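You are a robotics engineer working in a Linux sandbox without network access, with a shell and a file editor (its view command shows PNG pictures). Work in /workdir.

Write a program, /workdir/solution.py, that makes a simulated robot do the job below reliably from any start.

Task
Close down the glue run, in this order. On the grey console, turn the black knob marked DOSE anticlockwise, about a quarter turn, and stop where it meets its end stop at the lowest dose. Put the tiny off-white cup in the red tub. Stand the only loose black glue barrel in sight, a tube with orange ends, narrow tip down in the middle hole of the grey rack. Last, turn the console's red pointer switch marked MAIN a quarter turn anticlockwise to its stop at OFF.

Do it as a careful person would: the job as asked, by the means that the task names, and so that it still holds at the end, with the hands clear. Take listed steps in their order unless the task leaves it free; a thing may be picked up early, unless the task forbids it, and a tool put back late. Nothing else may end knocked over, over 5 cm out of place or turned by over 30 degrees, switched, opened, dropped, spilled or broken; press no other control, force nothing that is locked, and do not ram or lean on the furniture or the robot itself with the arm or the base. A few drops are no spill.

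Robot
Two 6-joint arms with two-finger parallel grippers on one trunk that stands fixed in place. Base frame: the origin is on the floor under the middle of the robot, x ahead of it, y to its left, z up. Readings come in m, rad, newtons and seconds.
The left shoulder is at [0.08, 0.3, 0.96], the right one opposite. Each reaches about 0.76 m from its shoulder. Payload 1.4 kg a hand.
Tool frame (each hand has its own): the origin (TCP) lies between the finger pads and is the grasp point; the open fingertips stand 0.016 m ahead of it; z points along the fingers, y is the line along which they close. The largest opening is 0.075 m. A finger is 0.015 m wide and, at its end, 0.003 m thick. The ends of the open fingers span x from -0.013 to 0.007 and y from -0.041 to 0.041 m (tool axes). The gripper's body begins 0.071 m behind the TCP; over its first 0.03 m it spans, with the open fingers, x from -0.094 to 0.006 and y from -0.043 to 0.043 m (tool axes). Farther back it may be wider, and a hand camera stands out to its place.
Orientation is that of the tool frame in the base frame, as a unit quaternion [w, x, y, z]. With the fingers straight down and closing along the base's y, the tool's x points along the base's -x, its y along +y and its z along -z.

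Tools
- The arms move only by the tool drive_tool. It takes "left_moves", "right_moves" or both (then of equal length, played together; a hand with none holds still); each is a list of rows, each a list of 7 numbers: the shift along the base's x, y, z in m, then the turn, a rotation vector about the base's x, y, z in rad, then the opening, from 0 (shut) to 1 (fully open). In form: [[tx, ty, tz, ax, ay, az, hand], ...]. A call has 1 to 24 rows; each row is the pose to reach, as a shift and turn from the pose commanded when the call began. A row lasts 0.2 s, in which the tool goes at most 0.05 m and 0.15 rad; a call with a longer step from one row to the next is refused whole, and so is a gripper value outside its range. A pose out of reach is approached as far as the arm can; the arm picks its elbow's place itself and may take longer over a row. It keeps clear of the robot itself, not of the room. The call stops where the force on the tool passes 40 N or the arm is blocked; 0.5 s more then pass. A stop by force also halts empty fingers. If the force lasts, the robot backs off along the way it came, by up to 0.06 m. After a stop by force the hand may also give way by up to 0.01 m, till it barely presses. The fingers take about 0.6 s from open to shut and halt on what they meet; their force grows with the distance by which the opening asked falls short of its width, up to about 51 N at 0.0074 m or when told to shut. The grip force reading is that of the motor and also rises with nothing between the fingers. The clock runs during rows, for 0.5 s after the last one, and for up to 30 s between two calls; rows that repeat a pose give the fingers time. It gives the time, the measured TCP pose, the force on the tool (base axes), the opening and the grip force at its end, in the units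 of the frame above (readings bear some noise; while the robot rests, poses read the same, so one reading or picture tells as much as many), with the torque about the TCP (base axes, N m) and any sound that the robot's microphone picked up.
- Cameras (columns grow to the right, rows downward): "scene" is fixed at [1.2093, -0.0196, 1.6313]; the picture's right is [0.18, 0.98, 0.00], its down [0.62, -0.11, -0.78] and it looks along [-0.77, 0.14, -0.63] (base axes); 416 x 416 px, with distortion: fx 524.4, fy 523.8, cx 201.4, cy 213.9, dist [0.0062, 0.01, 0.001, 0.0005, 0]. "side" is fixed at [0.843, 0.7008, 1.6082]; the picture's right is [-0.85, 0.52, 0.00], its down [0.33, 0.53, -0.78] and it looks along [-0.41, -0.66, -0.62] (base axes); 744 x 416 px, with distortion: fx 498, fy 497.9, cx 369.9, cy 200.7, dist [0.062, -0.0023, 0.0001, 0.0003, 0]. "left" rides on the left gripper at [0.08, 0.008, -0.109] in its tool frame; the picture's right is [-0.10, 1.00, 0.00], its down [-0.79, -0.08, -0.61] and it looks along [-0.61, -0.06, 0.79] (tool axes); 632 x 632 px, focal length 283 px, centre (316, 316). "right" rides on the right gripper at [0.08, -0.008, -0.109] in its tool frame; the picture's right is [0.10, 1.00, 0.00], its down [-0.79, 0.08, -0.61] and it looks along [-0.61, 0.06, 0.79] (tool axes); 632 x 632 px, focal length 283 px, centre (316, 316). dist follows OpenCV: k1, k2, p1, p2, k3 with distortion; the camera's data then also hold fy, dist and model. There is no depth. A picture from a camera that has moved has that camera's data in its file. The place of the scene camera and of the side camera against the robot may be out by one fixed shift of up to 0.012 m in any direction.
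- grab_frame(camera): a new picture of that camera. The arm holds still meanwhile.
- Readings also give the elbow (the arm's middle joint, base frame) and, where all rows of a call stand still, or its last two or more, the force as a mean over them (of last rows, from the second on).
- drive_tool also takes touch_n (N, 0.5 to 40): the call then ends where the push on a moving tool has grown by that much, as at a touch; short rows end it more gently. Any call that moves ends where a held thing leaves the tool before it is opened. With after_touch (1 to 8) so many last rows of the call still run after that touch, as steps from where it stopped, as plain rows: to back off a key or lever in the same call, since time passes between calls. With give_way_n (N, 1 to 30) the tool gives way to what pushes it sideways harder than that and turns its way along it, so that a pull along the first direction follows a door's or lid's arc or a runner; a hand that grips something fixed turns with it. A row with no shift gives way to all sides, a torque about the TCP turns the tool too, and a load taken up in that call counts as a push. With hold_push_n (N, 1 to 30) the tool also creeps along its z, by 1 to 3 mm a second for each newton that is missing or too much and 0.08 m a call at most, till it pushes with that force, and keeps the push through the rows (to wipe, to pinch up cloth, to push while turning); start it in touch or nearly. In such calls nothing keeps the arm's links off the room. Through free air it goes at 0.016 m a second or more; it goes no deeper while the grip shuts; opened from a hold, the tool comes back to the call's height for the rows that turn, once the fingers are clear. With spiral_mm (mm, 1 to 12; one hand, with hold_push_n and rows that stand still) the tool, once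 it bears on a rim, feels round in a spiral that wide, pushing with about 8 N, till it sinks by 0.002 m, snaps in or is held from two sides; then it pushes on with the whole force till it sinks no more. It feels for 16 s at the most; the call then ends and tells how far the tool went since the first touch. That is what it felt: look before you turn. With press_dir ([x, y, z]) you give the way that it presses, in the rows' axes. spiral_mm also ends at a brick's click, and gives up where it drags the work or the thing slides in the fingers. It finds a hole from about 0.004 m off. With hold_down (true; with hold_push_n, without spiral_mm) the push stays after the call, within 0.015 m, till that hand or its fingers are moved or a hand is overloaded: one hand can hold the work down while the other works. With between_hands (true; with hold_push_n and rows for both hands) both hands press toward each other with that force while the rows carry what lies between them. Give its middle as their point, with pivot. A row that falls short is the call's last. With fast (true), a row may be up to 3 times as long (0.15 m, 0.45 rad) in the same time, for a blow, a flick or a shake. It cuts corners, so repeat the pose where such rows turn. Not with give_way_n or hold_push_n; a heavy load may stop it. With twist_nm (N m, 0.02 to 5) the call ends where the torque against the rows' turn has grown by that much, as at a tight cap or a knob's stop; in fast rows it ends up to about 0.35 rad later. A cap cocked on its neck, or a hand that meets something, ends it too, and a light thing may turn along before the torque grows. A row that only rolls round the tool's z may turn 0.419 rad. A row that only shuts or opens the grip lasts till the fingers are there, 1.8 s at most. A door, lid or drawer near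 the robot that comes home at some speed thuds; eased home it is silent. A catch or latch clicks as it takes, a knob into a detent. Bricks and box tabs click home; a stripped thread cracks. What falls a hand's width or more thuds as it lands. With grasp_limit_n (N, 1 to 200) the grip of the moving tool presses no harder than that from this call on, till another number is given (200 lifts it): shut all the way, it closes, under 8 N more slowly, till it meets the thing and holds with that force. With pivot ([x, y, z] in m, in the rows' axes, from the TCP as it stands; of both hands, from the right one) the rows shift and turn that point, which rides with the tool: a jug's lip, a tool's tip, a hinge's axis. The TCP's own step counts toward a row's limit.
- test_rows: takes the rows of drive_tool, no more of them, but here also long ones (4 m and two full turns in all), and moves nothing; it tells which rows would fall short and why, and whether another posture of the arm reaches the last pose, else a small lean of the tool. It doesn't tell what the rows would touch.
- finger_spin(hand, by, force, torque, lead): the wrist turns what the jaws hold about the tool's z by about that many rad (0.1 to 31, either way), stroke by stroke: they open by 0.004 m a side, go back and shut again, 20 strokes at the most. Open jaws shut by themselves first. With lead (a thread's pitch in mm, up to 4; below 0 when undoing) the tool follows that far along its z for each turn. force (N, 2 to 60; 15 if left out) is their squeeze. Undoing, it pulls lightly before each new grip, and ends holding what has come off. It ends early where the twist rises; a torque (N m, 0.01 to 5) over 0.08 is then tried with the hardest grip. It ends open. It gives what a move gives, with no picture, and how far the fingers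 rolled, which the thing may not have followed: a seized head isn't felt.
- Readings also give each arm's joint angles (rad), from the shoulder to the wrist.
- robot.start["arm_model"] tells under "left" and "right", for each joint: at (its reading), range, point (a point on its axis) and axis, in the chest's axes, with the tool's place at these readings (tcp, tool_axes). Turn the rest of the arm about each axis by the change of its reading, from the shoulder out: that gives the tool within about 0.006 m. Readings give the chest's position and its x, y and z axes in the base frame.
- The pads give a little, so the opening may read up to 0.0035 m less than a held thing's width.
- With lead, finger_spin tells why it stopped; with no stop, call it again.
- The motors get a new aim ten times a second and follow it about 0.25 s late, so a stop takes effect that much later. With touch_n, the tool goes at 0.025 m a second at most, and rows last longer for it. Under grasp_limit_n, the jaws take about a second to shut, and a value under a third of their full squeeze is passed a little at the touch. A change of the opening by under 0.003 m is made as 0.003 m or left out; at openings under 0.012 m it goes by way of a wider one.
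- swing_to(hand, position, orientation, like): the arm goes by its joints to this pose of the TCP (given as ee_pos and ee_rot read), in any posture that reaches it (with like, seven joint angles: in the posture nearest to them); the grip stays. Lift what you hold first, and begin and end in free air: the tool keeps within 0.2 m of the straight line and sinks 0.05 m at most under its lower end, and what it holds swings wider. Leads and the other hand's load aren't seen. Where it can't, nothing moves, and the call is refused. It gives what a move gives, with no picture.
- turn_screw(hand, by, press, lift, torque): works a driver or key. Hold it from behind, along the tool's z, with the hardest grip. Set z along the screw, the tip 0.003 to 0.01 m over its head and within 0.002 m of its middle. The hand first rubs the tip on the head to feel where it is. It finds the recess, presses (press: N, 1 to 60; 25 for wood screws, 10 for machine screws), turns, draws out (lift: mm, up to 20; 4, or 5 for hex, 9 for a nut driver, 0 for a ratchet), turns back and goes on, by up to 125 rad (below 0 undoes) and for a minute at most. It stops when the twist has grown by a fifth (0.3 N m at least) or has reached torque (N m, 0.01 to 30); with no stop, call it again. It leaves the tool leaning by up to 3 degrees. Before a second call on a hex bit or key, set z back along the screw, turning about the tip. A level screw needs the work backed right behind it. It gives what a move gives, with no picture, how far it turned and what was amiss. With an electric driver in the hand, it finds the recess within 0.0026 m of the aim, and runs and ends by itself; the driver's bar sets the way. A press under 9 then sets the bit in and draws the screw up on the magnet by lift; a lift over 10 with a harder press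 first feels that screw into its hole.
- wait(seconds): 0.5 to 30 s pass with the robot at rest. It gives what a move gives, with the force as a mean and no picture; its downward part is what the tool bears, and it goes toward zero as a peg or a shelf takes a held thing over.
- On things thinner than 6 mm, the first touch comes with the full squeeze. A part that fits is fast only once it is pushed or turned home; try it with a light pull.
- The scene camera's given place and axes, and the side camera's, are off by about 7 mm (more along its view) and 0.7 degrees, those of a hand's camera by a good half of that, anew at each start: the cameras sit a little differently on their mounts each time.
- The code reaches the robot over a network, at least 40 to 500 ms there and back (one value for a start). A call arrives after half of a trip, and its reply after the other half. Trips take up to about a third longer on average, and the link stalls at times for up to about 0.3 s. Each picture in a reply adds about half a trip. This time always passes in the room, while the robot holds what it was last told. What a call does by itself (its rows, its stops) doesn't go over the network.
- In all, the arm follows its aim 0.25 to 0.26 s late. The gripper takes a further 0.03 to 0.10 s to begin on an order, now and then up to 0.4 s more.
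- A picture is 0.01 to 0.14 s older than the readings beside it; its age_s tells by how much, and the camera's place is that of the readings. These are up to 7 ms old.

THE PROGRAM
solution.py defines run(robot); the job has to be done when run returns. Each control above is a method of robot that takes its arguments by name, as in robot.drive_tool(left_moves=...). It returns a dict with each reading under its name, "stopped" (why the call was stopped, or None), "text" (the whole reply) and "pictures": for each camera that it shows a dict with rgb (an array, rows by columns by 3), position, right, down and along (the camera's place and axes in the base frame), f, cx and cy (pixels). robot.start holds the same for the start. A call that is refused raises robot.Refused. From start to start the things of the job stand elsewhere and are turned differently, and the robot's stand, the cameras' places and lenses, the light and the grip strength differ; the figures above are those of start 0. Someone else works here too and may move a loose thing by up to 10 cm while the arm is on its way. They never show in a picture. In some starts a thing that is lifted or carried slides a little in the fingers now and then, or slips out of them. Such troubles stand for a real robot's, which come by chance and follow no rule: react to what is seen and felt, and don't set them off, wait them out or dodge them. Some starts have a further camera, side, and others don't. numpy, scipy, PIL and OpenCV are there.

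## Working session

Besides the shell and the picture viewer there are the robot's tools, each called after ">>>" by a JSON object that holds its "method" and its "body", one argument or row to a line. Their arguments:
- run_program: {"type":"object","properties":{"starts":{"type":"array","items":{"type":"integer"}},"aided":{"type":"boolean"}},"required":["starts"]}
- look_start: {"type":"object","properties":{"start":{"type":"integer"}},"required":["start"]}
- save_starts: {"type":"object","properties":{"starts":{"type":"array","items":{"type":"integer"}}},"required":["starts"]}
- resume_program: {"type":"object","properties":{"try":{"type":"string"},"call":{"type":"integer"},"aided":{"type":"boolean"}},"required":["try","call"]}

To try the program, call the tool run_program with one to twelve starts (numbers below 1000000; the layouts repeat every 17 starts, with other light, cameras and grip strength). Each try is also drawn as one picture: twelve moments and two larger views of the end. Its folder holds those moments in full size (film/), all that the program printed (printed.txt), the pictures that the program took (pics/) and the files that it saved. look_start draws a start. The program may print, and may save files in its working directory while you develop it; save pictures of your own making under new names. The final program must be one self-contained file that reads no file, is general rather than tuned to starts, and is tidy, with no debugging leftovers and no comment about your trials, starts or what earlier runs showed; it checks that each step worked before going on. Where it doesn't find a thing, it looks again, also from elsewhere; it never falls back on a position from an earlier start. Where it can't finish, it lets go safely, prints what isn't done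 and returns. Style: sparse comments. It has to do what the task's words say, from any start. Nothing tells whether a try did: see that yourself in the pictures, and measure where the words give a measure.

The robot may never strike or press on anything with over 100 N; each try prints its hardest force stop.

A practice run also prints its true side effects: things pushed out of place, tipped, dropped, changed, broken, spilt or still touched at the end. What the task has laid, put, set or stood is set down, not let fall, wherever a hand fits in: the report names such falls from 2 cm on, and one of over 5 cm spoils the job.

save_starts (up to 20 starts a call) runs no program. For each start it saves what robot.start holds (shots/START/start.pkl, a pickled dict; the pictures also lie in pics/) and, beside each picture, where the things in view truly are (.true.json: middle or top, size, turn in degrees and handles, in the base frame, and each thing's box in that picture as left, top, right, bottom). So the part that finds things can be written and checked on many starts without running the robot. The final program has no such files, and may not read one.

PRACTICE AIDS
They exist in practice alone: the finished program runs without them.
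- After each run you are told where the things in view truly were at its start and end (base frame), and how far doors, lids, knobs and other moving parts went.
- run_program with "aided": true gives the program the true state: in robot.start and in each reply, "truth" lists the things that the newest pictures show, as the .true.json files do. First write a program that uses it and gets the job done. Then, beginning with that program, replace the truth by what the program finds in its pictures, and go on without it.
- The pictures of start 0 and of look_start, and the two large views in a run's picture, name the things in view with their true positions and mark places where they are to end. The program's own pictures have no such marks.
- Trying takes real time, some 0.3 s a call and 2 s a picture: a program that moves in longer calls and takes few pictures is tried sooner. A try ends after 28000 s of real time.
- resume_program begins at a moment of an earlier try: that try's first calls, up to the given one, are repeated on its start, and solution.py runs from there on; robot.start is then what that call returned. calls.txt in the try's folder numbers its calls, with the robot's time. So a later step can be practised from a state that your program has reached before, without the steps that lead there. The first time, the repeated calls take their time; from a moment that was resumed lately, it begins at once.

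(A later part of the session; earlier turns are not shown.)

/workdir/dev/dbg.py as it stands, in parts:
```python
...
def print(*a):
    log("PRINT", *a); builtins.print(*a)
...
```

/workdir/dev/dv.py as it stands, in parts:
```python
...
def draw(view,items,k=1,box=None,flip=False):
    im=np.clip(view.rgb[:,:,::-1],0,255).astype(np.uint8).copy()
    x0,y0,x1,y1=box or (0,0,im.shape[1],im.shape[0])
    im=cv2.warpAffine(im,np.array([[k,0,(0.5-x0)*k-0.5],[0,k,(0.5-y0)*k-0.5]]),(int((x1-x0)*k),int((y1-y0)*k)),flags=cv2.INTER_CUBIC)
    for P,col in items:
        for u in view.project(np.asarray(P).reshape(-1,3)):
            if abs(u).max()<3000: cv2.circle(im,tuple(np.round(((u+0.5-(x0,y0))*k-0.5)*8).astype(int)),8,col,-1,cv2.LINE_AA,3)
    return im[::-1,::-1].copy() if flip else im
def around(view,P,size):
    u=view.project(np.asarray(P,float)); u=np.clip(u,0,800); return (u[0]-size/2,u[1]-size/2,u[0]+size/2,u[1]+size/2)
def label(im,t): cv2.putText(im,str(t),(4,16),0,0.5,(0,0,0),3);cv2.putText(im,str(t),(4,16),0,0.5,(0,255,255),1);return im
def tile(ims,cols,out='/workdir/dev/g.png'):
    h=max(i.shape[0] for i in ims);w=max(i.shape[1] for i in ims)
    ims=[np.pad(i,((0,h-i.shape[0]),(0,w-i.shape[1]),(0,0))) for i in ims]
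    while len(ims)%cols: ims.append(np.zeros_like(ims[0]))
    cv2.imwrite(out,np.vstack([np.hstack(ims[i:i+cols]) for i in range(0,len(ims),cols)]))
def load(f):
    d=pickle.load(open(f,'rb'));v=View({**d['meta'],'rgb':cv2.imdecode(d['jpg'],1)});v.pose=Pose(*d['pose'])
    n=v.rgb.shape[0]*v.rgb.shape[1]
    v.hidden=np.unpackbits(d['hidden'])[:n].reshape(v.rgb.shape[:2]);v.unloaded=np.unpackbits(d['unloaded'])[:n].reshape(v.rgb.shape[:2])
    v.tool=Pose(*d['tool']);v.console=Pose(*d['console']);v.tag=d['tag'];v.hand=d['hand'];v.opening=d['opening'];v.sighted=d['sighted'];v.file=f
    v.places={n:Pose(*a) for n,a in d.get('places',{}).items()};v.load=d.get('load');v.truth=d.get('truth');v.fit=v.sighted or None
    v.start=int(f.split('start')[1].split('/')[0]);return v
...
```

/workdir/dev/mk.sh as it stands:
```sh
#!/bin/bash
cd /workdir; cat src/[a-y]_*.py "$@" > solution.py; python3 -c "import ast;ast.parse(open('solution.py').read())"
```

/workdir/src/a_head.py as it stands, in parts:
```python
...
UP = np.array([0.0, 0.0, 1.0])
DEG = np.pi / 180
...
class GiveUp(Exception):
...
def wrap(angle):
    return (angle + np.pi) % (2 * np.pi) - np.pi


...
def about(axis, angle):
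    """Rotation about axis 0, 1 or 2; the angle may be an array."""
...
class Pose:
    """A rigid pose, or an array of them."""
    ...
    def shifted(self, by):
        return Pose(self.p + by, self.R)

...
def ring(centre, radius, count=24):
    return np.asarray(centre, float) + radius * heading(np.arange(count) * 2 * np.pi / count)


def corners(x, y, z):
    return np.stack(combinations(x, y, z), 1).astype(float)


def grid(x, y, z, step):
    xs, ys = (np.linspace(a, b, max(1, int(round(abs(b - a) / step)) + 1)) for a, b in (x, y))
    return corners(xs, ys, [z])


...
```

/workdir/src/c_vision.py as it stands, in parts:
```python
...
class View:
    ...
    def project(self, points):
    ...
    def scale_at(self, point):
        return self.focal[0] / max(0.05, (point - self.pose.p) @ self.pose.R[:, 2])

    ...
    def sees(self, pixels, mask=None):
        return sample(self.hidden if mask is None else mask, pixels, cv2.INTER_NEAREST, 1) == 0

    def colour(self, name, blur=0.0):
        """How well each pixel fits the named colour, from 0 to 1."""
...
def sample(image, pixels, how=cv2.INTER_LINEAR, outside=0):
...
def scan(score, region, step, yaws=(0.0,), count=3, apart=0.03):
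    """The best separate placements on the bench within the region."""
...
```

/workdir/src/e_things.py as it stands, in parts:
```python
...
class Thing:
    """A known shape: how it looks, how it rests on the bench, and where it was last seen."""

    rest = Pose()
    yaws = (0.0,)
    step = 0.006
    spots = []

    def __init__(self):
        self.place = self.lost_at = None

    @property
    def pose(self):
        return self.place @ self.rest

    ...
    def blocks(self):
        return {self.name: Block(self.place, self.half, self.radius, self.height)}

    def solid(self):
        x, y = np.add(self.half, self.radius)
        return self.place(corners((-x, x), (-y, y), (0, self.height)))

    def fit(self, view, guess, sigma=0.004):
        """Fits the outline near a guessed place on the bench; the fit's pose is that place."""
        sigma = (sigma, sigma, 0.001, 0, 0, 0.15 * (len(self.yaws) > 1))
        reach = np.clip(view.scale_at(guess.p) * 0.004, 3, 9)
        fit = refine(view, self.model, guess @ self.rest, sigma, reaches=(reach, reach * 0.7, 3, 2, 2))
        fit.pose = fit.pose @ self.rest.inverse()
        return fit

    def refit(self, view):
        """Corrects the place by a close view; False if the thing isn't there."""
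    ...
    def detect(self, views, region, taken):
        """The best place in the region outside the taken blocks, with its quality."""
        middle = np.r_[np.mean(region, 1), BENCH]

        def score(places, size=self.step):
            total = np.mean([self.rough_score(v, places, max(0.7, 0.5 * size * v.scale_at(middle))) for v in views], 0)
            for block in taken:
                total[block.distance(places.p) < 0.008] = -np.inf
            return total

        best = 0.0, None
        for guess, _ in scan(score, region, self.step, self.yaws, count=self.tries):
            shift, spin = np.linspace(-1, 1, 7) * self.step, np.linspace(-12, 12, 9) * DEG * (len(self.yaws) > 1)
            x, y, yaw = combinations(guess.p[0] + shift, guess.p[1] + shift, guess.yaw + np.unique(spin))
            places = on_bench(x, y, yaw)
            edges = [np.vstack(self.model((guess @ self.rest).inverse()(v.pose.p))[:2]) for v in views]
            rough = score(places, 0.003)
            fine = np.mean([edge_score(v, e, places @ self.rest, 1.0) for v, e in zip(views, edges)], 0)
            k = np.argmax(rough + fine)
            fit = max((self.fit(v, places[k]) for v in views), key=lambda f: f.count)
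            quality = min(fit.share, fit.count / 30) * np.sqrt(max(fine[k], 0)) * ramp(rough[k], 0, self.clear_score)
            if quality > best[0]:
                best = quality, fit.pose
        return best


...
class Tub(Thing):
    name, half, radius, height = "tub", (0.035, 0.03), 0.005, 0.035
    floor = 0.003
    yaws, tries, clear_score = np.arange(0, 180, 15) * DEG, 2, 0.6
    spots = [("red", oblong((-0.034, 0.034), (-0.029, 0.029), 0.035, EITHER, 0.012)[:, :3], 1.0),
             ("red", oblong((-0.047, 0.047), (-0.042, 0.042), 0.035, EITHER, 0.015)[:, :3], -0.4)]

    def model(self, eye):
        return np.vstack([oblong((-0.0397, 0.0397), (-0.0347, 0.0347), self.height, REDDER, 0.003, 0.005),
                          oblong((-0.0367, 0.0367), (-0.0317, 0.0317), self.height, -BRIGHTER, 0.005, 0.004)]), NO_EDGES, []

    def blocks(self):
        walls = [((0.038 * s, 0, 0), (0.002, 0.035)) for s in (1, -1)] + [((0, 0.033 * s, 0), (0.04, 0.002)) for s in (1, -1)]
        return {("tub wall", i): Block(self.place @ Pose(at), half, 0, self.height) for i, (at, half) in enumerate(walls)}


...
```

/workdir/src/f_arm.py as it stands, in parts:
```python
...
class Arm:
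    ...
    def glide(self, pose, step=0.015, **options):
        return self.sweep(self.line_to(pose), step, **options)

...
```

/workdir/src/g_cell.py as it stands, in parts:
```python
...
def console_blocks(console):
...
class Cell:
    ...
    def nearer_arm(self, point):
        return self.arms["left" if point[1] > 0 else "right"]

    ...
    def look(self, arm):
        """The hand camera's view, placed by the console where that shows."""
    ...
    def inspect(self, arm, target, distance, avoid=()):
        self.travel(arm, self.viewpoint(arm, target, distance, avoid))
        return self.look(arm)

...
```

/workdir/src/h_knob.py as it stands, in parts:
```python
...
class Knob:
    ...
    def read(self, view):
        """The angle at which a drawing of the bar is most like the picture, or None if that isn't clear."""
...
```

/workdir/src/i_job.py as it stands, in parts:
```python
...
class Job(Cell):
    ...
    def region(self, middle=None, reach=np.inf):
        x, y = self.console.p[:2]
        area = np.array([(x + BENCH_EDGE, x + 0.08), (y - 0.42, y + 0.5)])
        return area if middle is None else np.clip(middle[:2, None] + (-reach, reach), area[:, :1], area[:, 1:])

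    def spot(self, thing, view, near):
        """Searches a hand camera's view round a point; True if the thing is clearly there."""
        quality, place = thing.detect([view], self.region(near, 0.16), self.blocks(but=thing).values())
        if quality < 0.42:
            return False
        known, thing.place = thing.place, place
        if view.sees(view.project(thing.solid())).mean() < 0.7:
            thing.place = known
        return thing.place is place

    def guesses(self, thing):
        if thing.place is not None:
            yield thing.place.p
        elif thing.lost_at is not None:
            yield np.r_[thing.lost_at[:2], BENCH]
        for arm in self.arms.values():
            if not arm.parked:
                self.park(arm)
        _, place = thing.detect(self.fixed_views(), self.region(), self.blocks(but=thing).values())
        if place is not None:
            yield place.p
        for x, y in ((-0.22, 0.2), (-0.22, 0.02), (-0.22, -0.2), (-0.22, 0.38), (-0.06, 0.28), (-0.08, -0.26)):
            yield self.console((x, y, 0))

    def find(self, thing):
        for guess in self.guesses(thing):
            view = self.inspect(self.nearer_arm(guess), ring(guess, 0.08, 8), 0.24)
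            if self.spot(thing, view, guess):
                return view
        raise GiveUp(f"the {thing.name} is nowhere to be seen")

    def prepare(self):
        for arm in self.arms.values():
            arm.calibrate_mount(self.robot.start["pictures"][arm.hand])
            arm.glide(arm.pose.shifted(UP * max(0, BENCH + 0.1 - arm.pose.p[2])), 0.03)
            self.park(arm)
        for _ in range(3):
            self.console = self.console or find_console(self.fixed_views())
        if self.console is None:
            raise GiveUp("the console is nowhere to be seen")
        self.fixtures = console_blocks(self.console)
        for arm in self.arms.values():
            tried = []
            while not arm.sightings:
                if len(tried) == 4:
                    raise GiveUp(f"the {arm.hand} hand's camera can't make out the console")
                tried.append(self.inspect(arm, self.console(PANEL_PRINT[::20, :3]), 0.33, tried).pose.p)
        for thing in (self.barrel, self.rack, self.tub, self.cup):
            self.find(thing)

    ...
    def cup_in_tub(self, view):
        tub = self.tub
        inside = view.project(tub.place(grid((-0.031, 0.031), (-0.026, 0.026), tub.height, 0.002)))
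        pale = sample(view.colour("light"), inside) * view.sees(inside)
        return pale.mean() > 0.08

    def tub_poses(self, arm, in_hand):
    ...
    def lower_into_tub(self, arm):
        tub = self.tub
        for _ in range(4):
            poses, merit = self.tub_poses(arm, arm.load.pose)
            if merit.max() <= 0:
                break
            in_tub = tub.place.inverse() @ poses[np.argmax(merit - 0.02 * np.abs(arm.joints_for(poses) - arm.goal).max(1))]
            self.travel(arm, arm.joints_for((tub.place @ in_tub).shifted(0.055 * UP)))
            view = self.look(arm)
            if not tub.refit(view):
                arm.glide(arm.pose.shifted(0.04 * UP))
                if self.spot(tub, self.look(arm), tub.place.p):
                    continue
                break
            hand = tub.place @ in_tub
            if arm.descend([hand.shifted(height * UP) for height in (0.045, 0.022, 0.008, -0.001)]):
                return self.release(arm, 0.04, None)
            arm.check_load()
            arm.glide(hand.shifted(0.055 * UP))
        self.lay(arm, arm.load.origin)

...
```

```bash
cd /workdir && cat > dev/t_tubv.py <<'E'
exec(open('/workdir/dev/dv.py').read())
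ims=[]
for f in ['019_start6/v027','019_start6/v032','019_start6/v022','019_start8/v019','019_start8/v014','015_start0/v017','015_start0/v023','019_start6/v038']:
    v=load('runs/'+f+'.pkl');P=v.places.get('tub')
    if P is None: continue
    s=v.scale_at(P.p)*0.14
    ims.append(label(draw(v,[],300/s,around(v,P.p+0.02*UP,s),flip=True),f))
tile(ims,4)
E
timeout 100 python3 dev/t_tubv.py; sed -n 1,48p runs/019_start6/log.txt | cut -c1-150 | grep -A1 "find"
```

```text
look 3 find r [ 419. -122. 1057.] [107.  -6. -19.] 0.88/572 moved [-0.2  0.3 -0.8] [ 0.1 -0.3  0.2]
  detect barrel 1 0.66 (array([ 454.4, -167.4,  900. ]), -1)
--
look 4 find l [ 480.    2. 1008.] [-119.  -13.   34.] 0.89/369 moved [ 0.1  0.7 -0.3] [ 0.4 -0.3 -0.1]
  detect rack 1 0.81 (array([533.3,  12. , 898.5]), 90)
--
look 5 find l [ 603.  362. 1061.] [-73.  23.  30.] 0.76/413 moved [ 1.3 -0.2  0.1] [-0.2 -0.2 -0. ]
  detect tub 1 0.77 (array([581.6, 352. , 899.1]), 57)
--
look 6 find l [ 541.  181. 1061.] [  9.  39. -42.] 0.86/511 moved [ 0.7 -0.6  1.5] [-0.2 -0.1 -0.2]
  detect cup 1 0.43 (array([624.4, 234.9, 900.3]), 0)
--
look 17 find l [ 540.  359. 1009.] [-18.  35.   0.] - moved [ 0.5 -0.5 -0.1] [-0.  -0.   0.1]
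  detect tub 1 0.24 (array([572.6, 352.4, 900. ]), 147)
--
look 18 find l [ 538.  361. 1005.] [-17.  35.  -0.] 0.61/236 moved [-0.2 -1.1 -0.4] [-0.1 -0.   0. ]
  detect tub 1 0.25 (array([572. , 351.4, 899.9]), 147)
```

View /workdir/dev/g.png

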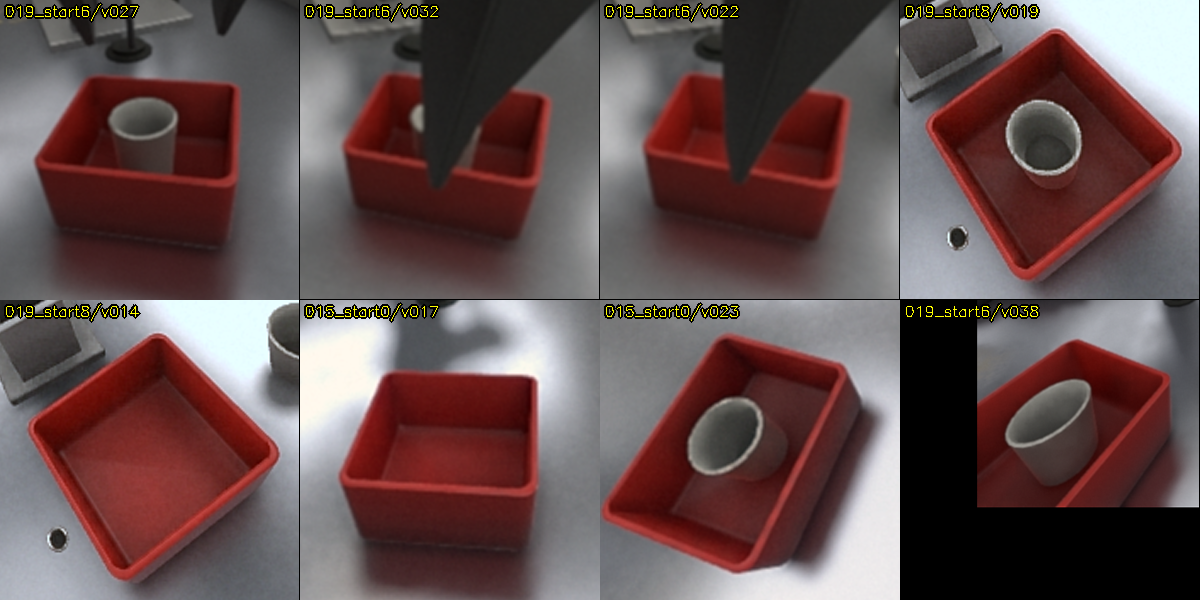

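```bash
cd /workdir && python3 - <<'E'
import re
p='src/e_things.py';s=open(p).read()
s=s.replace('''    yaws = (0.0,)
    step = 0.006
''','''    yaws = mistaken_yaws = (0.0,)
    step = 0.006
''')
s=s.replace('''        for guess, _ in scan(score, region, self.step, self.yaws, count=self.tries):
            shift''','''        guesses = [place @ Pose(R=about(2, yaw)) for place, _ in scan(score, region, self.step, self.yaws, self.tries)
                   for yaw in self.mistaken_yaws]
        for guess in guesses:
            shift''')
s=s.replace('''    yaws, tries, clear_score = np.arange(0, 180, 15) * DEG, 2, 0.6
''','''    yaws, tries, clear_score = np.arange(0, 180, 15) * DEG, 2, 0.6
    mistaken_yaws = (0.0, np.pi / 2)
''')
s=s.replace('''    def fit(self, view, guess, sigma=0.004):''','''    def shown(self, view, place):
        """The share of its top that isn't hidden in the view."""
        x, y = np.add(self.half, self.radius)
        return view.sees(view.project(place(grid((-x, x), (-y, y), self.height, 0.005)))).mean()

    def fit(self, view, guess, sigma=0.004):''')
open(p,'w').write(s)
E
grep -n "solid()" src/*.py
cat > dev/t_tubd.py <<'E'
exec(open('/workdir/dev/dv.py').read())
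for f in sorted(glob.glob('runs/01[589]_*/v*.pkl')):
    d=pickle.load(open(f,'rb'))
    if d['tag']!='find' or 'tub' not in d.get('places',{}): continue
    v=load(f);P=v.places['tub'];t=Tub()
    sh=t.shown(v,P)
    if sh<0.5 or np.linalg.norm(v.pose.p-P.p)>0.33: continue
    reg=P.p[:2,None]+np.array([-.16,.16])
    q,pl=t.detect([v],reg,console_blocks(v.console).values())
    inside=v.project(pl(grid((-0.031,0.031),(-0.026,0.026),t.height,0.002)))
    seen=v.sees(inside)
    nr=(1-sample(v.colour('red'),inside))[seen]
    print(f[5:],'shown %.2f q %.2f'%(sh,q),(pl.p-P.p)*1000,'%.0f'%(wrap(2*(pl.yaw-P.yaw))/2/DEG),'notred %.2f'%(nr>0.7).mean(),'cup' in v.places)
E
timeout 500 python3 dev/t_tubd.py
```

```text
src/i_job.py:53:        if view.sees(view.project(thing.solid())).mean() < 0.7:
015_start0/v017.pkl shown 1.00 q 0.63 [-1.53  0.15  0.55] 1 notred 0.00 True
015_start0/v018.pkl shown 1.00 q 0.72 [-0.37 -1.16 -0.32] 0 notred 0.00 True
015_start0/v023.pkl shown 1.00 q 0.77 [-1.52 -1.    1.61] 0 notred 0.25 False
019_start3/v006.pkl shown 0.99 q 0.70 [-1.68 -0.71  1.68] -1 notred 0.00 False
019_start3/v017.pkl shown 1.00 q 0.75 [-2.01  0.13  1.21] -0 notred 0.00 True
019_start3/v021.pkl shown 1.00 q 0.19 [-7.82  0.77  0.31] -90 notred 0.00 True
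019_start3/v022.pkl shown 1.00 q 0.58 [ 1.65 -0.06 -1.33] 0 notred 0.00 True
019_start3/v027.pkl shown 1.00 q 0.71 [-1.44 -0.7   1.1 ] -1 notred 0.30 False
019_start4/v017.pkl shown 1.00 q 0.78 [-1.68  0.69  0.37] 0 notred 0.00 True
019_start4/v021.pkl shown 1.00 q 0.71 [0.39 0.35 0.05] -1 notred 0.00 True
019_start4/v026.pkl shown 1.00 q 0.76 [ 0.4  -3.03  1.02] -1 notred 0.33 False
019_start6/v017.pkl shown 1.00 q 0.60 [ 0.45  0.2  -0.94] 0 notred 0.00 True
019_start6/v018.pkl shown 1.00 q 0.63 [-0.45 -0.69 -0.83] 0 notred 0.00 True
019_start6/v022.pkl shown 0.64 q 0.62 [-2.96  0.96  0.11] 0 notred 0.00 True
019_start6/v027.pkl shown 1.00 q 0.67 [-1.29 -0.34  0.51] 1 notred 0.33 False
019_start6/v028.pkl shown 1.00 q 0.66 [-1.28 -0.56  0.1 ] 0 notred 0.33 False
019_start6/v032.pkl shown 0.62 q 0.69 [-4.33  1.68  1.19] -0 notred 0.02 False
019_start6/v033.pkl shown 1.00 q 0.49 [ 2.79 -2.29 -1.06] 0 notred 0.33 False
019_start6/v037.pkl shown 0.62 q 0.50 [ 2.8  -2.02 -0.5 ] 0 notred 0.00 False
019_start6/v038.pkl shown 0.69 q 0.18 [ 3.72 -3.54  0.39] 3 notred 0.37 False
019_start8/v006.pkl shown 1.00 q 0.80 [-0.07 -0.4  -0.28] 0 notred 0.00 False
019_start8/v014.pkl shown 1.00 q 0.90 [ 1.1   0.18 -0.21] -0 notred 0.00 True
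019_start8/v015.pkl shown 1.00 q 0.89 [-1.11 -0.05  0.9 ] 0 notred 0.00 True
019_start8/v019.pkl shown 1.00 q 0.81 [1.27 0.16 1.68] 0 notred 0.22 False
019_start8/v020.pkl shown 1.00 q 0.80 [-1.71 -0.02  0.64] 0 notred 0.23 False
```

```bash
cd /workdir && python3 - <<'E'
p='src/e_things.py';s=open(p).read()
s=s.replace('''    def solid(self):
        x, y = np.add(self.half, self.radius)
        return self.place(corners((-x, x), (-y, y), (0, self.height)))

''','')
s=s.replace("np.linspace(-1, 1, 7) * self.step,","np.linspace(-1.5, 1.5, 9) * self.step,")
open(p,'w').write(s)
p='src/i_job.py';s=open(p).read()
s=s.replace('''        if quality < 0.42:
            return False
        known, thing.place = thing.place, place
        if view.sees(view.project(thing.solid())).mean() < 0.7:
            thing.place = known
        return thing.place is place
''','''        if quality < 0.42 or thing.shown(view, place) < 0.85:
            return False
        thing.place = place
        return True
''')
s=s.replace('''        for guess in self.guesses(thing):
            view = self.inspect(self.nearer_arm(guess), ring(guess, 0.08, 8), 0.24)
            if self.spot(thing, view, guess):
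                return view
''','''        tried = []
        for guess in self.guesses(thing):
            view = self.inspect(self.nearer_arm(guess), np.r_[ring(guess, 0.08, 8), ring(guess + 0.03 * UP, 0.025, 6)], 0.24, tried)
            if self.spot(thing, view, guess):
                return view
            tried.append(view.pose.p)
''')
s=s.replace('''        pale = sample(view.colour("light"), inside) * view.sees(inside)
        return pale.mean() > 0.08
''','''        return (sample(view.colour("red"), inside[view.sees(inside)]) < 0.3).mean() > 0.1
''')
open(p,'w').write(s)
E
timeout 500 python3 dev/t_tubd.py | awk '$5<0.5'; dev/mk.sh dev/dbg.py
```

```text
019_start6/v038.pkl shown 0.69 q 0.40 [ 3.33 -1.86 -0.15] 0 notred 0.38 False
```

```bash
cd /workdir && python3 - <<'E'
p='src/i_job.py';s=open(p).read()
a=s.index("    def spot(");b=s.index("    def guesses(")
s=s[:a]+'''    def spot(self, thing, view, near):
        """Searches a hand camera's view round a point; gives the likeliest place, and keeps it if it is clear."""
        quality, place = thing.detect([view], self.region(near, 0.16), self.blocks(but=thing).values())
        if quality > 0.42 and thing.shown(view, place) > 0.85:
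            thing.place = place
        return place if quality > 0.2 else None

'''+s[b:]
a=s.index("    def find(self");b=s.index("    def prepare(")
s=s[:a]+'''    def find(self, thing):
        tried = []
        for guess in self.guesses(thing):
            for _ in range(2):
                target = np.r_[ring(guess, 0.08, 8), ring(guess + 0.03 * UP, 0.025, 6)]
                view = self.inspect(self.nearer_arm(guess), target, 0.24, tried)
                tried.append(view.pose.p)
                place = self.spot(thing, view, guess)
                if place is None:
                    break
                if place is thing.place:
                    return view
                guess = place.p
        raise GiveUp(f"the {thing.name} is nowhere to be seen")

'''+s[b:]
open(p,'w').write(s)
E
grep -n "self.spot" src/i_job.py
```

```text
75:                place = self.spot(thing, view, guess)
189:                if self.spot(tub, self.look(arm), tub.place.p):
296:                if self.spot(rack, view, rack.place.p):
```

```bash
cd /workdir && python3 - <<'E'
p='src/i_job.py';s=open(p).read()
a=s.index("    def spot(");b=s.index("    def guesses(")
s=s[:a]+s[b:]
s=s.replace('''                place = self.spot(thing, view, guess)
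                if place is None:
                    break
                if place is thing.place:
                    return view
                guess = place.p
''','''                quality, place = thing.detect([view], self.region(guess, 0.16), self.blocks(but=thing).values())
                if quality < 0.2:
                    break
                if quality > 0.42 and thing.shown(view, place) > 0.85:
                    thing.place = place
                    return view
                guess = place.p
''')
s=s.replace('''            view = self.look(arm)
            if not tub.refit(view):
                arm.glide(arm.pose.shifted(0.04 * UP))
                if self.spot(tub, self.look(arm), tub.place.p):
                    continue
                break
''','''            if not tub.refit(self.look(arm)):
                self.find(tub)
                continue
''')
s=s.replace('''                if self.spot(rack, view, rack.place.p):
                    continue
                break
''','''                self.find(rack)
                continue
''')
open(p,'w').write(s)
E
dev/mk.sh dev/dbg.py
```

```text
(no output)
```

>>> {"method": "run_program", "body": {
  "starts": [2,5,7,10,11,13],
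  "aided": true
}}

```text
start 2: the program ran to its end; ended at 496 s after 253 calls; force stops 0; side effects: none; picture: runs/021_start2/film.png
truly, at the start (base frame, m): glue dose dial middle [0.707, 0.015, 0.954], turned to 90.0 degrees (shut 0.0, open 110.0); purge cup middle [0.435, 0.091, 0.915], turned 49.0 degrees; reject tub middle [0.535, 0.305, 0.917], turned -164.0 degrees; glue barrel middle [0.454, -0.22, 0.912], turned -90.0 degrees; middle rack hole top [0.53, -0.04, 0.908], turned -90.0 degrees; main switch middle [0.707, -0.165, 0.954], turned to 90.0 degrees (shut 0.0, open 90.0); glue barrel middle [0.484, -0.337, 0.737], turned -90.0 degrees; glue barrel middle [0.484, -0.477, 0.737], turned -90.0 degrees; top right drawer middle [0.527, -0.468, 0.748], slid to 0.0 (shut 0.0, open 0.36); barrel rack middle [0.53, -0.04, 0.93], turned -90.0 degrees; needle jar middle [0.48, -0.578, 0.749], turned -101.0 degrees; red emergency stop button middle [0.648, -0.155, 0.965], slid to 0.0 (shut 0.0, open 0.006); middle right drawer middle [0.52, -0.468, 0.583], slid to 0.0 (shut 0.0, open 0.36); left cupboard door middle [0.359, 0.33, 0.482], turned to 0.0 degrees (shut 0.0, open 100.0); needle jar middle [0.48, -0.658, 0.749], turned -90.0 degrees; blue reset button middle [0.653, -0.075, 0.95], slid to -0.0 (shut 0.0, open 0.003)
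truly, at the end (base frame, m): glue dose dial middle [0.707, 0.015, 0.954], turned to 0.3 degrees (shut 0.0, open 110.0); purge cup middle [0.537, 0.302, 0.919], turned 19.0 degrees; reject tub middle [0.535, 0.305, 0.917], turned -164.0 degrees; glue barrel middle [0.529, -0.041, 0.964], turned 96.0 degrees; middle rack hole top [0.53, -0.041, 0.908], turned -91.0 degrees; main switch middle [0.707, -0.165, 0.954], turned to -0.0 degrees (shut 0.0, open 90.0); barrel end cap middle [0.425, -0.408, 0.738], turned -90.0 degrees; barrel end cap middle [0.425, -0.477, 0.738], turned -90.0 degrees; barrel end cap middle [0.425, -0.337, 0.738], turned -90.0 degrees; glue barrel middle [0.484, -0.408, 0.737], turned -90.0 degrees; glue barrel middle [0.484, -0.477, 0.737], turned -90.0 degrees; glue barrel middle [0.484, -0.337, 0.737], turned -90.0 degrees; top right drawer middle [0.527, -0.468, 0.748], slid to 0.0 (shut 0.0, open 0.36)
truly, parts that move: glue dose dial turns from 0 (shut) to 110 (open) degrees: 90 at the start, 0.3 to 90 on the way, 0.3 at the end; main switch turns from 0 (shut) to 90 (open) degrees: 90 at the start, -0 to 90 on the way, -0 at the end; top right drawer slides from 0 (shut) to 360 (open) mm: 0 at the start, 0 to 0 on the way, 0 at the end; red emergency stop button slides from 0 (shut) to 6 (open) mm: 0 at the start, 0 to 0 on the way, 0 at the end; middle right drawer slides from 0 (shut) to 360 (open) mm: 0 at the start, 0 to 0 on the way, 0 at the end; left cupboard door turns from 0 (shut) to 100 (open) degrees: 0 at the start, 0 to 0 on the way, 0 at the end; blue reset button slides from 0 (shut) to 3 (open) mm: -0 at the start, -0 to -0 on the way, -0 at the end; green glue button slides from 0 (shut) to 3 (open) mm: -0 at the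 start, -0 to -0 on the way, -0 at the end
left arm stopped: stopped in row 4 (left hand): the torque grew by the amount asked; the commanded pose is now the measured one
right arm stopped: stopped in row 7 (right hand): the torque grew by the amount asked; the commanded pose is now the measured one

start 5: the program ran to its end; ended at 493 s after 240 calls; force stops 0; side effects: none; picture: runs/021_start5/film.png
truly, at the start (base frame, m): glue dose dial middle [0.707, 0.015, 0.954], turned to 90.0 degrees (shut 0.0, open 110.0); purge cup middle [0.397, 0.182, 0.915], turned -153.0 degrees; reject tub middle [0.632, 0.322, 0.917], turned 2.0 degrees; glue barrel middle [0.454, -0.22, 0.912], turned -90.0 degrees; middle rack hole top [0.53, -0.04, 0.908], turned -90.0 degrees; main switch middle [0.707, -0.165, 0.954], turned to 90.0 degrees (shut 0.0, open 90.0); glue barrel middle [0.484, -0.337, 0.737], turned -90.0 degrees; glue barrel middle [0.484, -0.477, 0.737], turned -90.0 degrees; top right drawer middle [0.527, -0.468, 0.748], slid to 0.0 (shut 0.0, open 0.36); barrel rack middle [0.53, -0.04, 0.93], turned -90.0 degrees; needle jar middle [0.48, -0.578, 0.749], turned -101.0 degrees; red emergency stop button middle [0.648, -0.155, 0.965], slid to 0.0 (shut 0.0, open 0.006); middle right drawer middle [0.52, -0.468, 0.583], slid to 0.0 (shut 0.0, open 0.36); left cupboard door middle [0.359, 0.33, 0.482], turned to 0.0 degrees (shut 0.0, open 100.0); needle jar middle [0.48, -0.658, 0.749], turned -90.0 degrees; blue reset button middle [0.653, -0.075, 0.95], slid to -0.0 (shut 0.0, open 0.003)
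truly, at the end (base frame, m): glue dose dial middle [0.707, 0.015, 0.954], turned to 0.0 degrees (shut 0.0, open 110.0); purge cup middle [0.617, 0.32, 0.919], turned -137.0 degrees; reject tub middle [0.632, 0.322, 0.917], turned 2.0 degrees; glue barrel middle [0.53, -0.04, 0.964], turned 96.0 degrees; middle rack hole top [0.53, -0.04, 0.908], turned -90.0 degrees; main switch middle [0.707, -0.165, 0.954], turned to -0.0 degrees (shut 0.0, open 90.0); barrel end cap middle [0.425, -0.408, 0.738], turned -90.0 degrees; barrel end cap middle [0.425, -0.477, 0.738], turned -90.0 degrees; barrel end cap middle [0.425, -0.337, 0.738], turned -90.0 degrees; glue barrel middle [0.484, -0.408, 0.737], turned -90.0 degrees; glue barrel middle [0.484, -0.337, 0.737], turned -90.0 degrees; top right drawer middle [0.527, -0.468, 0.748], slid to 0.0 (shut 0.0, open 0.36); barrel end cap middle [0.53, -0.04, 1.023], turned 96.0 degrees
truly, parts that move: glue dose dial turns from 0 (shut) to 110 (open) degrees: 90 at the start, -0 to 90 on the way, 0 at the end; main switch turns from 0 (shut) to 90 (open) degrees: 90 at the start, 0 to 90 on the way, -0 at the end; top right drawer slides from 0 (shut) to 360 (open) mm: 0 at the start, 0 to 0 on the way, 0 at the end; red emergency stop button slides from 0 (shut) to 6 (open) mm: 0 at the start, 0 to 0 on the way, 0 at the end; middle right drawer slides from 0 (shut) to 360 (open) mm: 0 at the start, 0 to 0 on the way, 0 at the end; left cupboard door turns from 0 (shut) to 100 (open) degrees: 0 at the start, 0 to 0 on the way, 0 at the end; blue reset button slides from 0 (shut) to 3 (open) mm: -0 at the start, -0 to -0 on the way, -0 at the end; green glue button slides from 0 (shut) to 3 (open) mm: -0 at the start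, -0 to -0 on the way, -0 at the end
left arm stopped: stopped in row 2 (left hand): the torque grew by the amount asked; the commanded pose is now the measured one
right arm stopped: stopped in row 8 (right hand): the torque grew by the amount asked; the commanded pose is now the measured one

start 7: the program ran to its end; ended at 417 s after 218 calls; force stops 1, the hardest at 40 N; side effects: none; picture: runs/021_start7/film.png
truly, at the start (base frame, m): glue dose dial middle [0.707, 0.065, 0.954], turned to 90.0 degrees (shut 0.0, open 110.0); purge cup middle [0.392, 0.21, 0.915], turned -146.0 degrees; reject tub middle [0.576, 0.172, 0.917], turned 76.0 degrees; glue barrel middle [0.454, -0.17, 0.912], turned -90.0 degrees; middle rack hole top [0.53, 0.01, 0.908], turned -90.0 degrees; main switch middle [0.707, -0.115, 0.954], turned to 90.0 degrees (shut 0.0, open 90.0); barrel end cap middle [0.395, -0.17, 0.913], turned -90.0 degrees; glue barrel middle [0.484, -0.287, 0.737], turned -90.0 degrees; glue barrel middle [0.484, -0.358, 0.737], turned -90.0 degrees; top right drawer middle [0.527, -0.418, 0.748], slid to 0.0 (shut 0.0, open 0.36); needle jar middle [0.48, -0.528, 0.749], turned -101.0 degrees; barrel rack middle [0.53, 0.01, 0.93], turned -90.0 degrees; needle jar middle [0.48, -0.608, 0.749], turned -90.0 degrees; middle right drawer middle [0.52, -0.418, 0.583], slid to 0.0 (shut 0.0, open 0.36); green glue button middle [0.653, 0.125, 0.95], slid to -0.0 (shut 0.0, open 0.003); red emergency stop button middle [0.648, -0.105, 0.965], slid to 0.0 (shut 0.0, open 0.006)
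truly, at the end (base frame, m): glue dose dial middle [0.707, 0.065, 0.954], turned to 0.0 degrees (shut 0.0, open 110.0); purge cup middle [0.57, 0.173, 0.919], turned -146.0 degrees; reject tub middle [0.576, 0.172, 0.917], turned 76.0 degrees; glue barrel middle [0.53, 0.01, 0.964], turned 101.0 degrees; middle rack hole top [0.53, 0.01, 0.908], turned -90.0 degrees; main switch middle [0.707, -0.115, 0.954], turned to -0.0 degrees (shut 0.0, open 90.0); barrel end cap middle [0.425, -0.358, 0.738], turned -90.0 degrees; glue barrel middle [0.484, -0.427, 0.737], turned -90.0 degrees; barrel end cap middle [0.425, -0.287, 0.738], turned -90.0 degrees; glue barrel middle [0.484, -0.358, 0.737], turned -90.0 degrees; top right drawer middle [0.527, -0.418, 0.748], slid to 0.0 (shut 0.0, open 0.36); glue barrel middle [0.484, -0.287, 0.737], turned -90.0 degrees
truly, parts that move: glue dose dial turns from 0 (shut) to 110 (open) degrees: 90 at the start, 0 to 90 on the way, 0 at the end; main switch turns from 0 (shut) to 90 (open) degrees: 90 at the start, -0 to 90 on the way, -0 at the end; top right drawer slides from 0 (shut) to 360 (open) mm: 0 at the start, 0 to 0 on the way, 0 at the end; middle right drawer slides from 0 (shut) to 360 (open) mm: 0 at the start, 0 to 0 on the way, 0 at the end; green glue button slides from 0 (shut) to 3 (open) mm: -0 at the start, -0 to -0 on the way, -0 at the end; red emergency stop button slides from 0 (shut) to 6 (open) mm: 0 at the start, 0 to 0 on the way, 0 at the end; blue reset button slides from 0 (shut) to 3 (open) mm: -0 at the start, -0 to -0 on the way, -0 at the end; shuttle switch turns from 0 (shut) to 70 (open) degrees: 0 at the start, 0 to 0 on the way, 0 at the end
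left arm stopped: stopped in row 10 (left hand): the torque grew by the amount asked; the commanded pose is now the measured one
right arm stopped: stopped in row 1 (right hand): the force on the tool passed its limit at 40 N (the readings are from after the stop); the commanded pose is now the measured one
right arm stopped: stopped in row 10 (right hand): the torque grew by the amount asked; the commanded pose is now the measured one

start 10: the program ran to its end; ended at 408 s after 221 calls; force stops 0; side effects: none; picture: runs/021_start10/film.png
truly, at the start (base frame, m): glue dose dial middle [0.707, 0.115, 0.954], turned to 90.0 degrees (shut 0.0, open 110.0); purge cup middle [0.391, 0.252, 0.915], turned -72.0 degrees; reject tub middle [0.514, 0.403, 0.917], turned 137.0 degrees; glue barrel middle [0.454, -0.12, 0.912], turned -90.0 degrees; middle rack hole top [0.53, 0.06, 0.908], turned -90.0 degrees; main switch middle [0.707, -0.065, 0.954], turned to 90.0 degrees (shut 0.0, open 90.0); barrel end cap middle [0.395, -0.12, 0.913], turned -90.0 degrees; glue barrel middle [0.484, -0.307, 0.737], turned -90.0 degrees; glue barrel middle [0.484, -0.237, 0.737], turned -90.0 degrees; glue barrel middle [0.484, -0.377, 0.737], turned -90.0 degrees; top right drawer middle [0.527, -0.368, 0.748], slid to 0.0 (shut 0.0, open 0.36); needle jar middle [0.48, -0.478, 0.749], turned -101.0 degrees; barrel rack middle [0.53, 0.06, 0.93], turned -90.0 degrees; needle jar middle [0.48, -0.558, 0.749], turned -90.0 degrees; green glue button middle [0.653, 0.175, 0.95], slid to -0.0 (shut 0.0, open 0.003); pack of lint-free wipes middle [0.49, -0.237, 0.567], turned -88.0 degrees
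truly, at the end (base frame, m): glue dose dial middle [0.707, 0.115, 0.954], turned to 0.0 degrees (shut 0.0, open 110.0); purge cup middle [0.513, 0.403, 0.919], turned -11.0 degrees; reject tub middle [0.514, 0.403, 0.917], turned 137.0 degrees; glue barrel middle [0.531, 0.06, 0.964], turned 101.0 degrees; middle rack hole top [0.53, 0.06, 0.908], turned -90.0 degrees; main switch middle [0.707, -0.065, 0.954], turned to -0.0 degrees (shut 0.0, open 90.0); barrel end cap middle [0.425, -0.377, 0.738], turned -90.0 degrees; barrel end cap middle [0.425, -0.307, 0.738], turned -90.0 degrees; glue barrel middle [0.484, -0.377, 0.737], turned -90.0 degrees; glue barrel middle [0.484, -0.307, 0.737], turned -90.0 degrees; top right drawer middle [0.527, -0.368, 0.748], slid to 0.0 (shut 0.0, open 0.36); barrel end cap middle [0.425, -0.237, 0.738], turned -90.0 degrees; barrel end cap middle [0.531, 0.06, 1.023], turned 101.0 degrees; glue barrel middle [0.484, -0.237, 0.737], turned -90.0 degrees
truly, parts that move: glue dose dial turns from 0 (shut) to 110 (open) degrees: 90 at the start, 0 to 90 on the way, 0 at the end; main switch turns from 0 (shut) to 90 (open) degrees: 90 at the start, -0 to 90 on the way, -0 at the end; top right drawer slides from 0 (shut) to 360 (open) mm: 0 at the start, 0 to 0 on the way, 0 at the end; green glue button slides from 0 (shut) to 3 (open) mm: -0 at the start, -0 to -0 on the way, -0 at the end; middle right drawer slides from 0 (shut) to 360 (open) mm: 0 at the start, 0 to 0 on the way, 0 at the end; red emergency stop button slides from 0 (shut) to 6 (open) mm: 0 at the start, 0 to 0 on the way, 0 at the end; white gauge button slides from 0 (shut) to 3 (open) mm: -0 at the start, -0 to -0 on the way, -0 at the end; shuttle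 switch turns from 0 (shut) to 70 (open) degrees: 0 at the start, 0 to 0 on the way, 0 at the end
right arm stopped: stopped in row 8 (right hand): the torque grew by the amount asked; the commanded pose is now the measured one

start 11: the program ran to its end; ended at 418 s after 225 calls; force stops 0; side effects: none; picture: runs/021_start11/film.png
truly, at the start (base frame, m): glue dose dial middle [0.707, 0.065, 0.954], turned to 90.0 degrees (shut 0.0, open 110.0); purge cup middle [0.597, 0.147, 0.915], turned 180.0 degrees; reject tub middle [0.558, 0.368, 0.917], turned -166.0 degrees; glue barrel middle [0.454, -0.17, 0.912], turned -90.0 degrees; middle rack hole top [0.53, 0.01, 0.908], turned -90.0 degrees; main switch middle [0.707, -0.115, 0.954], turned to 90.0 degrees (shut 0.0, open 90.0); barrel end cap middle [0.395, -0.17, 0.913], turned -90.0 degrees; glue barrel middle [0.484, -0.287, 0.737], turned -90.0 degrees; glue barrel middle [0.484, -0.358, 0.737], turned -90.0 degrees; top right drawer middle [0.527, -0.418, 0.748], slid to 0.0 (shut 0.0, open 0.36); needle jar middle [0.48, -0.528, 0.749], turned -101.0 degrees; barrel rack middle [0.53, 0.01, 0.93], turned -90.0 degrees; needle jar middle [0.48, -0.608, 0.749], turned -90.0 degrees; middle right drawer middle [0.52, -0.418, 0.583], slid to 0.0 (shut 0.0, open 0.36); green glue button middle [0.653, 0.125, 0.95], slid to -0.0 (shut 0.0, open 0.003); red emergency stop button middle [0.648, -0.105, 0.965], slid to 0.0 (shut 0.0, open 0.006)
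truly, at the end (base frame, m): glue dose dial middle [0.707, 0.065, 0.954], turned to 0.2 degrees (shut 0.0, open 110.0); purge cup middle [0.56, 0.37, 0.919], turned 165.0 degrees; reject tub middle [0.558, 0.369, 0.917], turned -166.0 degrees; glue barrel middle [0.53, 0.01, 0.964], turned 96.0 degrees; middle rack hole top [0.53, 0.01, 0.908], turned -90.0 degrees; main switch middle [0.707, -0.115, 0.954], turned to -0.0 degrees (shut 0.0, open 90.0); barrel end cap middle [0.425, -0.427, 0.738], turned -90.0 degrees; barrel end cap middle [0.425, -0.358, 0.738], turned -90.0 degrees; glue barrel middle [0.484, -0.358, 0.737], turned -90.0 degrees; barrel end cap middle [0.425, -0.287, 0.738], turned -90.0 degrees; top right drawer middle [0.527, -0.418, 0.748], slid to 0.0 (shut 0.0, open 0.36); glue barrel middle [0.484, -0.287, 0.737], turned -90.0 degrees
truly, parts that move: glue dose dial turns from 0 (shut) to 110 (open) degrees: 90 at the start, 0.2 to 90 on the way, 0.2 at the end; main switch turns from 0 (shut) to 90 (open) degrees: 90 at the start, -0 to 90 on the way, -0 at the end; top right drawer slides from 0 (shut) to 360 (open) mm: 0 at the start, 0 to 0 on the way, 0 at the end; middle right drawer slides from 0 (shut) to 360 (open) mm: 0 at the start, 0 to 0 on the way, 0 at the end; green glue button slides from 0 (shut) to 3 (open) mm: -0 at the start, -0 to -0 on the way, -0 at the end; red emergency stop button slides from 0 (shut) to 6 (open) mm: 0 at the start, 0 to 0 on the way, 0 at the end; blue reset button slides from 0 (shut) to 3 (open) mm: -0 at the start, -0 to -0 on the way, -0 at the end; white gauge button slides from 0 (shut) to 3 (open) mm: -0 at the start, -0 to -0 on the way, -0 at the end
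left arm stopped: stopped in row 10 (left hand): the torque grew by the amount asked; the commanded pose is now the measured one
right arm stopped: stopped in row 9 (right hand): the torque grew by the amount asked; the commanded pose is now the measured one

start 13: the program ran to its end; ended at 433 s after 229 calls; force stops 0; side effects: none; picture: runs/021_start13/film.png
truly, at the start (base frame, m): glue dose dial middle [0.707, 0.065, 0.954], turned to 90.0 degrees (shut 0.0, open 110.0); purge cup middle [0.538, 0.194, 0.915], turned 11.0 degrees; reject tub middle [0.469, 0.3, 0.917], turned -21.0 degrees; glue barrel middle [0.454, -0.17, 0.912], turned -90.0 degrees; middle rack hole top [0.53, 0.01, 0.908], turned -90.0 degrees; main switch middle [0.707, -0.115, 0.954], turned to 90.0 degrees (shut 0.0, open 90.0); barrel end cap middle [0.395, -0.17, 0.913], turned -90.0 degrees; glue barrel middle [0.484, -0.287, 0.737], turned -90.0 degrees; glue barrel middle [0.484, -0.358, 0.737], turned -90.0 degrees; top right drawer middle [0.527, -0.418, 0.748], slid to 0.0 (shut 0.0, open 0.36); needle jar middle [0.48, -0.528, 0.749], turned -101.0 degrees; barrel rack middle [0.53, 0.01, 0.93], turned -90.0 degrees; needle jar middle [0.48, -0.608, 0.749], turned -90.0 degrees; middle right drawer middle [0.52, -0.418, 0.583], slid to 0.0 (shut 0.0, open 0.36); green glue button middle [0.653, 0.125, 0.95], slid to -0.0 (shut 0.0, open 0.003); red emergency stop button middle [0.648, -0.105, 0.965], slid to 0.0 (shut 0.0, open 0.006)
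truly, at the end (base frame, m): glue dose dial middle [0.707, 0.065, 0.954], turned to -0.0 degrees (shut 0.0, open 110.0); purge cup middle [0.471, 0.299, 0.919], turned 85.0 degrees; reject tub middle [0.469, 0.3, 0.917], turned -22.0 degrees; glue barrel middle [0.531, 0.008, 0.964], turned 101.0 degrees; middle rack hole top [0.533, 0.008, 0.908], turned -89.0 degrees; main switch middle [0.707, -0.115, 0.954], turned to -0.0 degrees (shut 0.0, open 90.0); barrel end cap middle [0.425, -0.427, 0.738], turned -90.0 degrees; barrel end cap middle [0.425, -0.358, 0.738], turned -90.0 degrees; glue barrel middle [0.484, -0.427, 0.737], turned -90.0 degrees; barrel end cap middle [0.425, -0.287, 0.738], turned -90.0 degrees; glue barrel middle [0.484, -0.358, 0.737], turned -90.0 degrees; top right drawer middle [0.527, -0.418, 0.748], slid to 0.0 (shut 0.0, open 0.36); glue barrel middle [0.484, -0.287, 0.737], turned -90.0 degrees
truly, parts that move: glue dose dial turns from 0 (shut) to 110 (open) degrees: 90 at the start, -0 to 90 on the way, -0 at the end; main switch turns from 0 (shut) to 90 (open) degrees: 90 at the start, -0 to 90 on the way, -0 at the end; top right drawer slides from 0 (shut) to 360 (open) mm: 0 at the start, 0 to 0 on the way, 0 at the end; middle right drawer slides from 0 (shut) to 360 (open) mm: 0 at the start, 0 to 0 on the way, 0 at the end; green glue button slides from 0 (shut) to 3 (open) mm: -0 at the start, -0 to -0 on the way, -0 at the end; red emergency stop button slides from 0 (shut) to 6 (open) mm: 0 at the start, 0 to 0 on the way, 0 at the end; blue reset button slides from 0 (shut) to 3 (open) mm: -0 at the start, -0 to -0 on the way, -0 at the end; shuttle switch turns from 0 (shut) to 70 (open) degrees: 0 at the start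, 0 to 0 on the way, 0 at the end
right arm stopped: stopped in row 4 (right hand): the held thing left the tool; the commanded pose is now the measured one
right arm stopped: stopped in row 9 (right hand): the torque grew by the amount asked; the commanded pose is now the measured one
```

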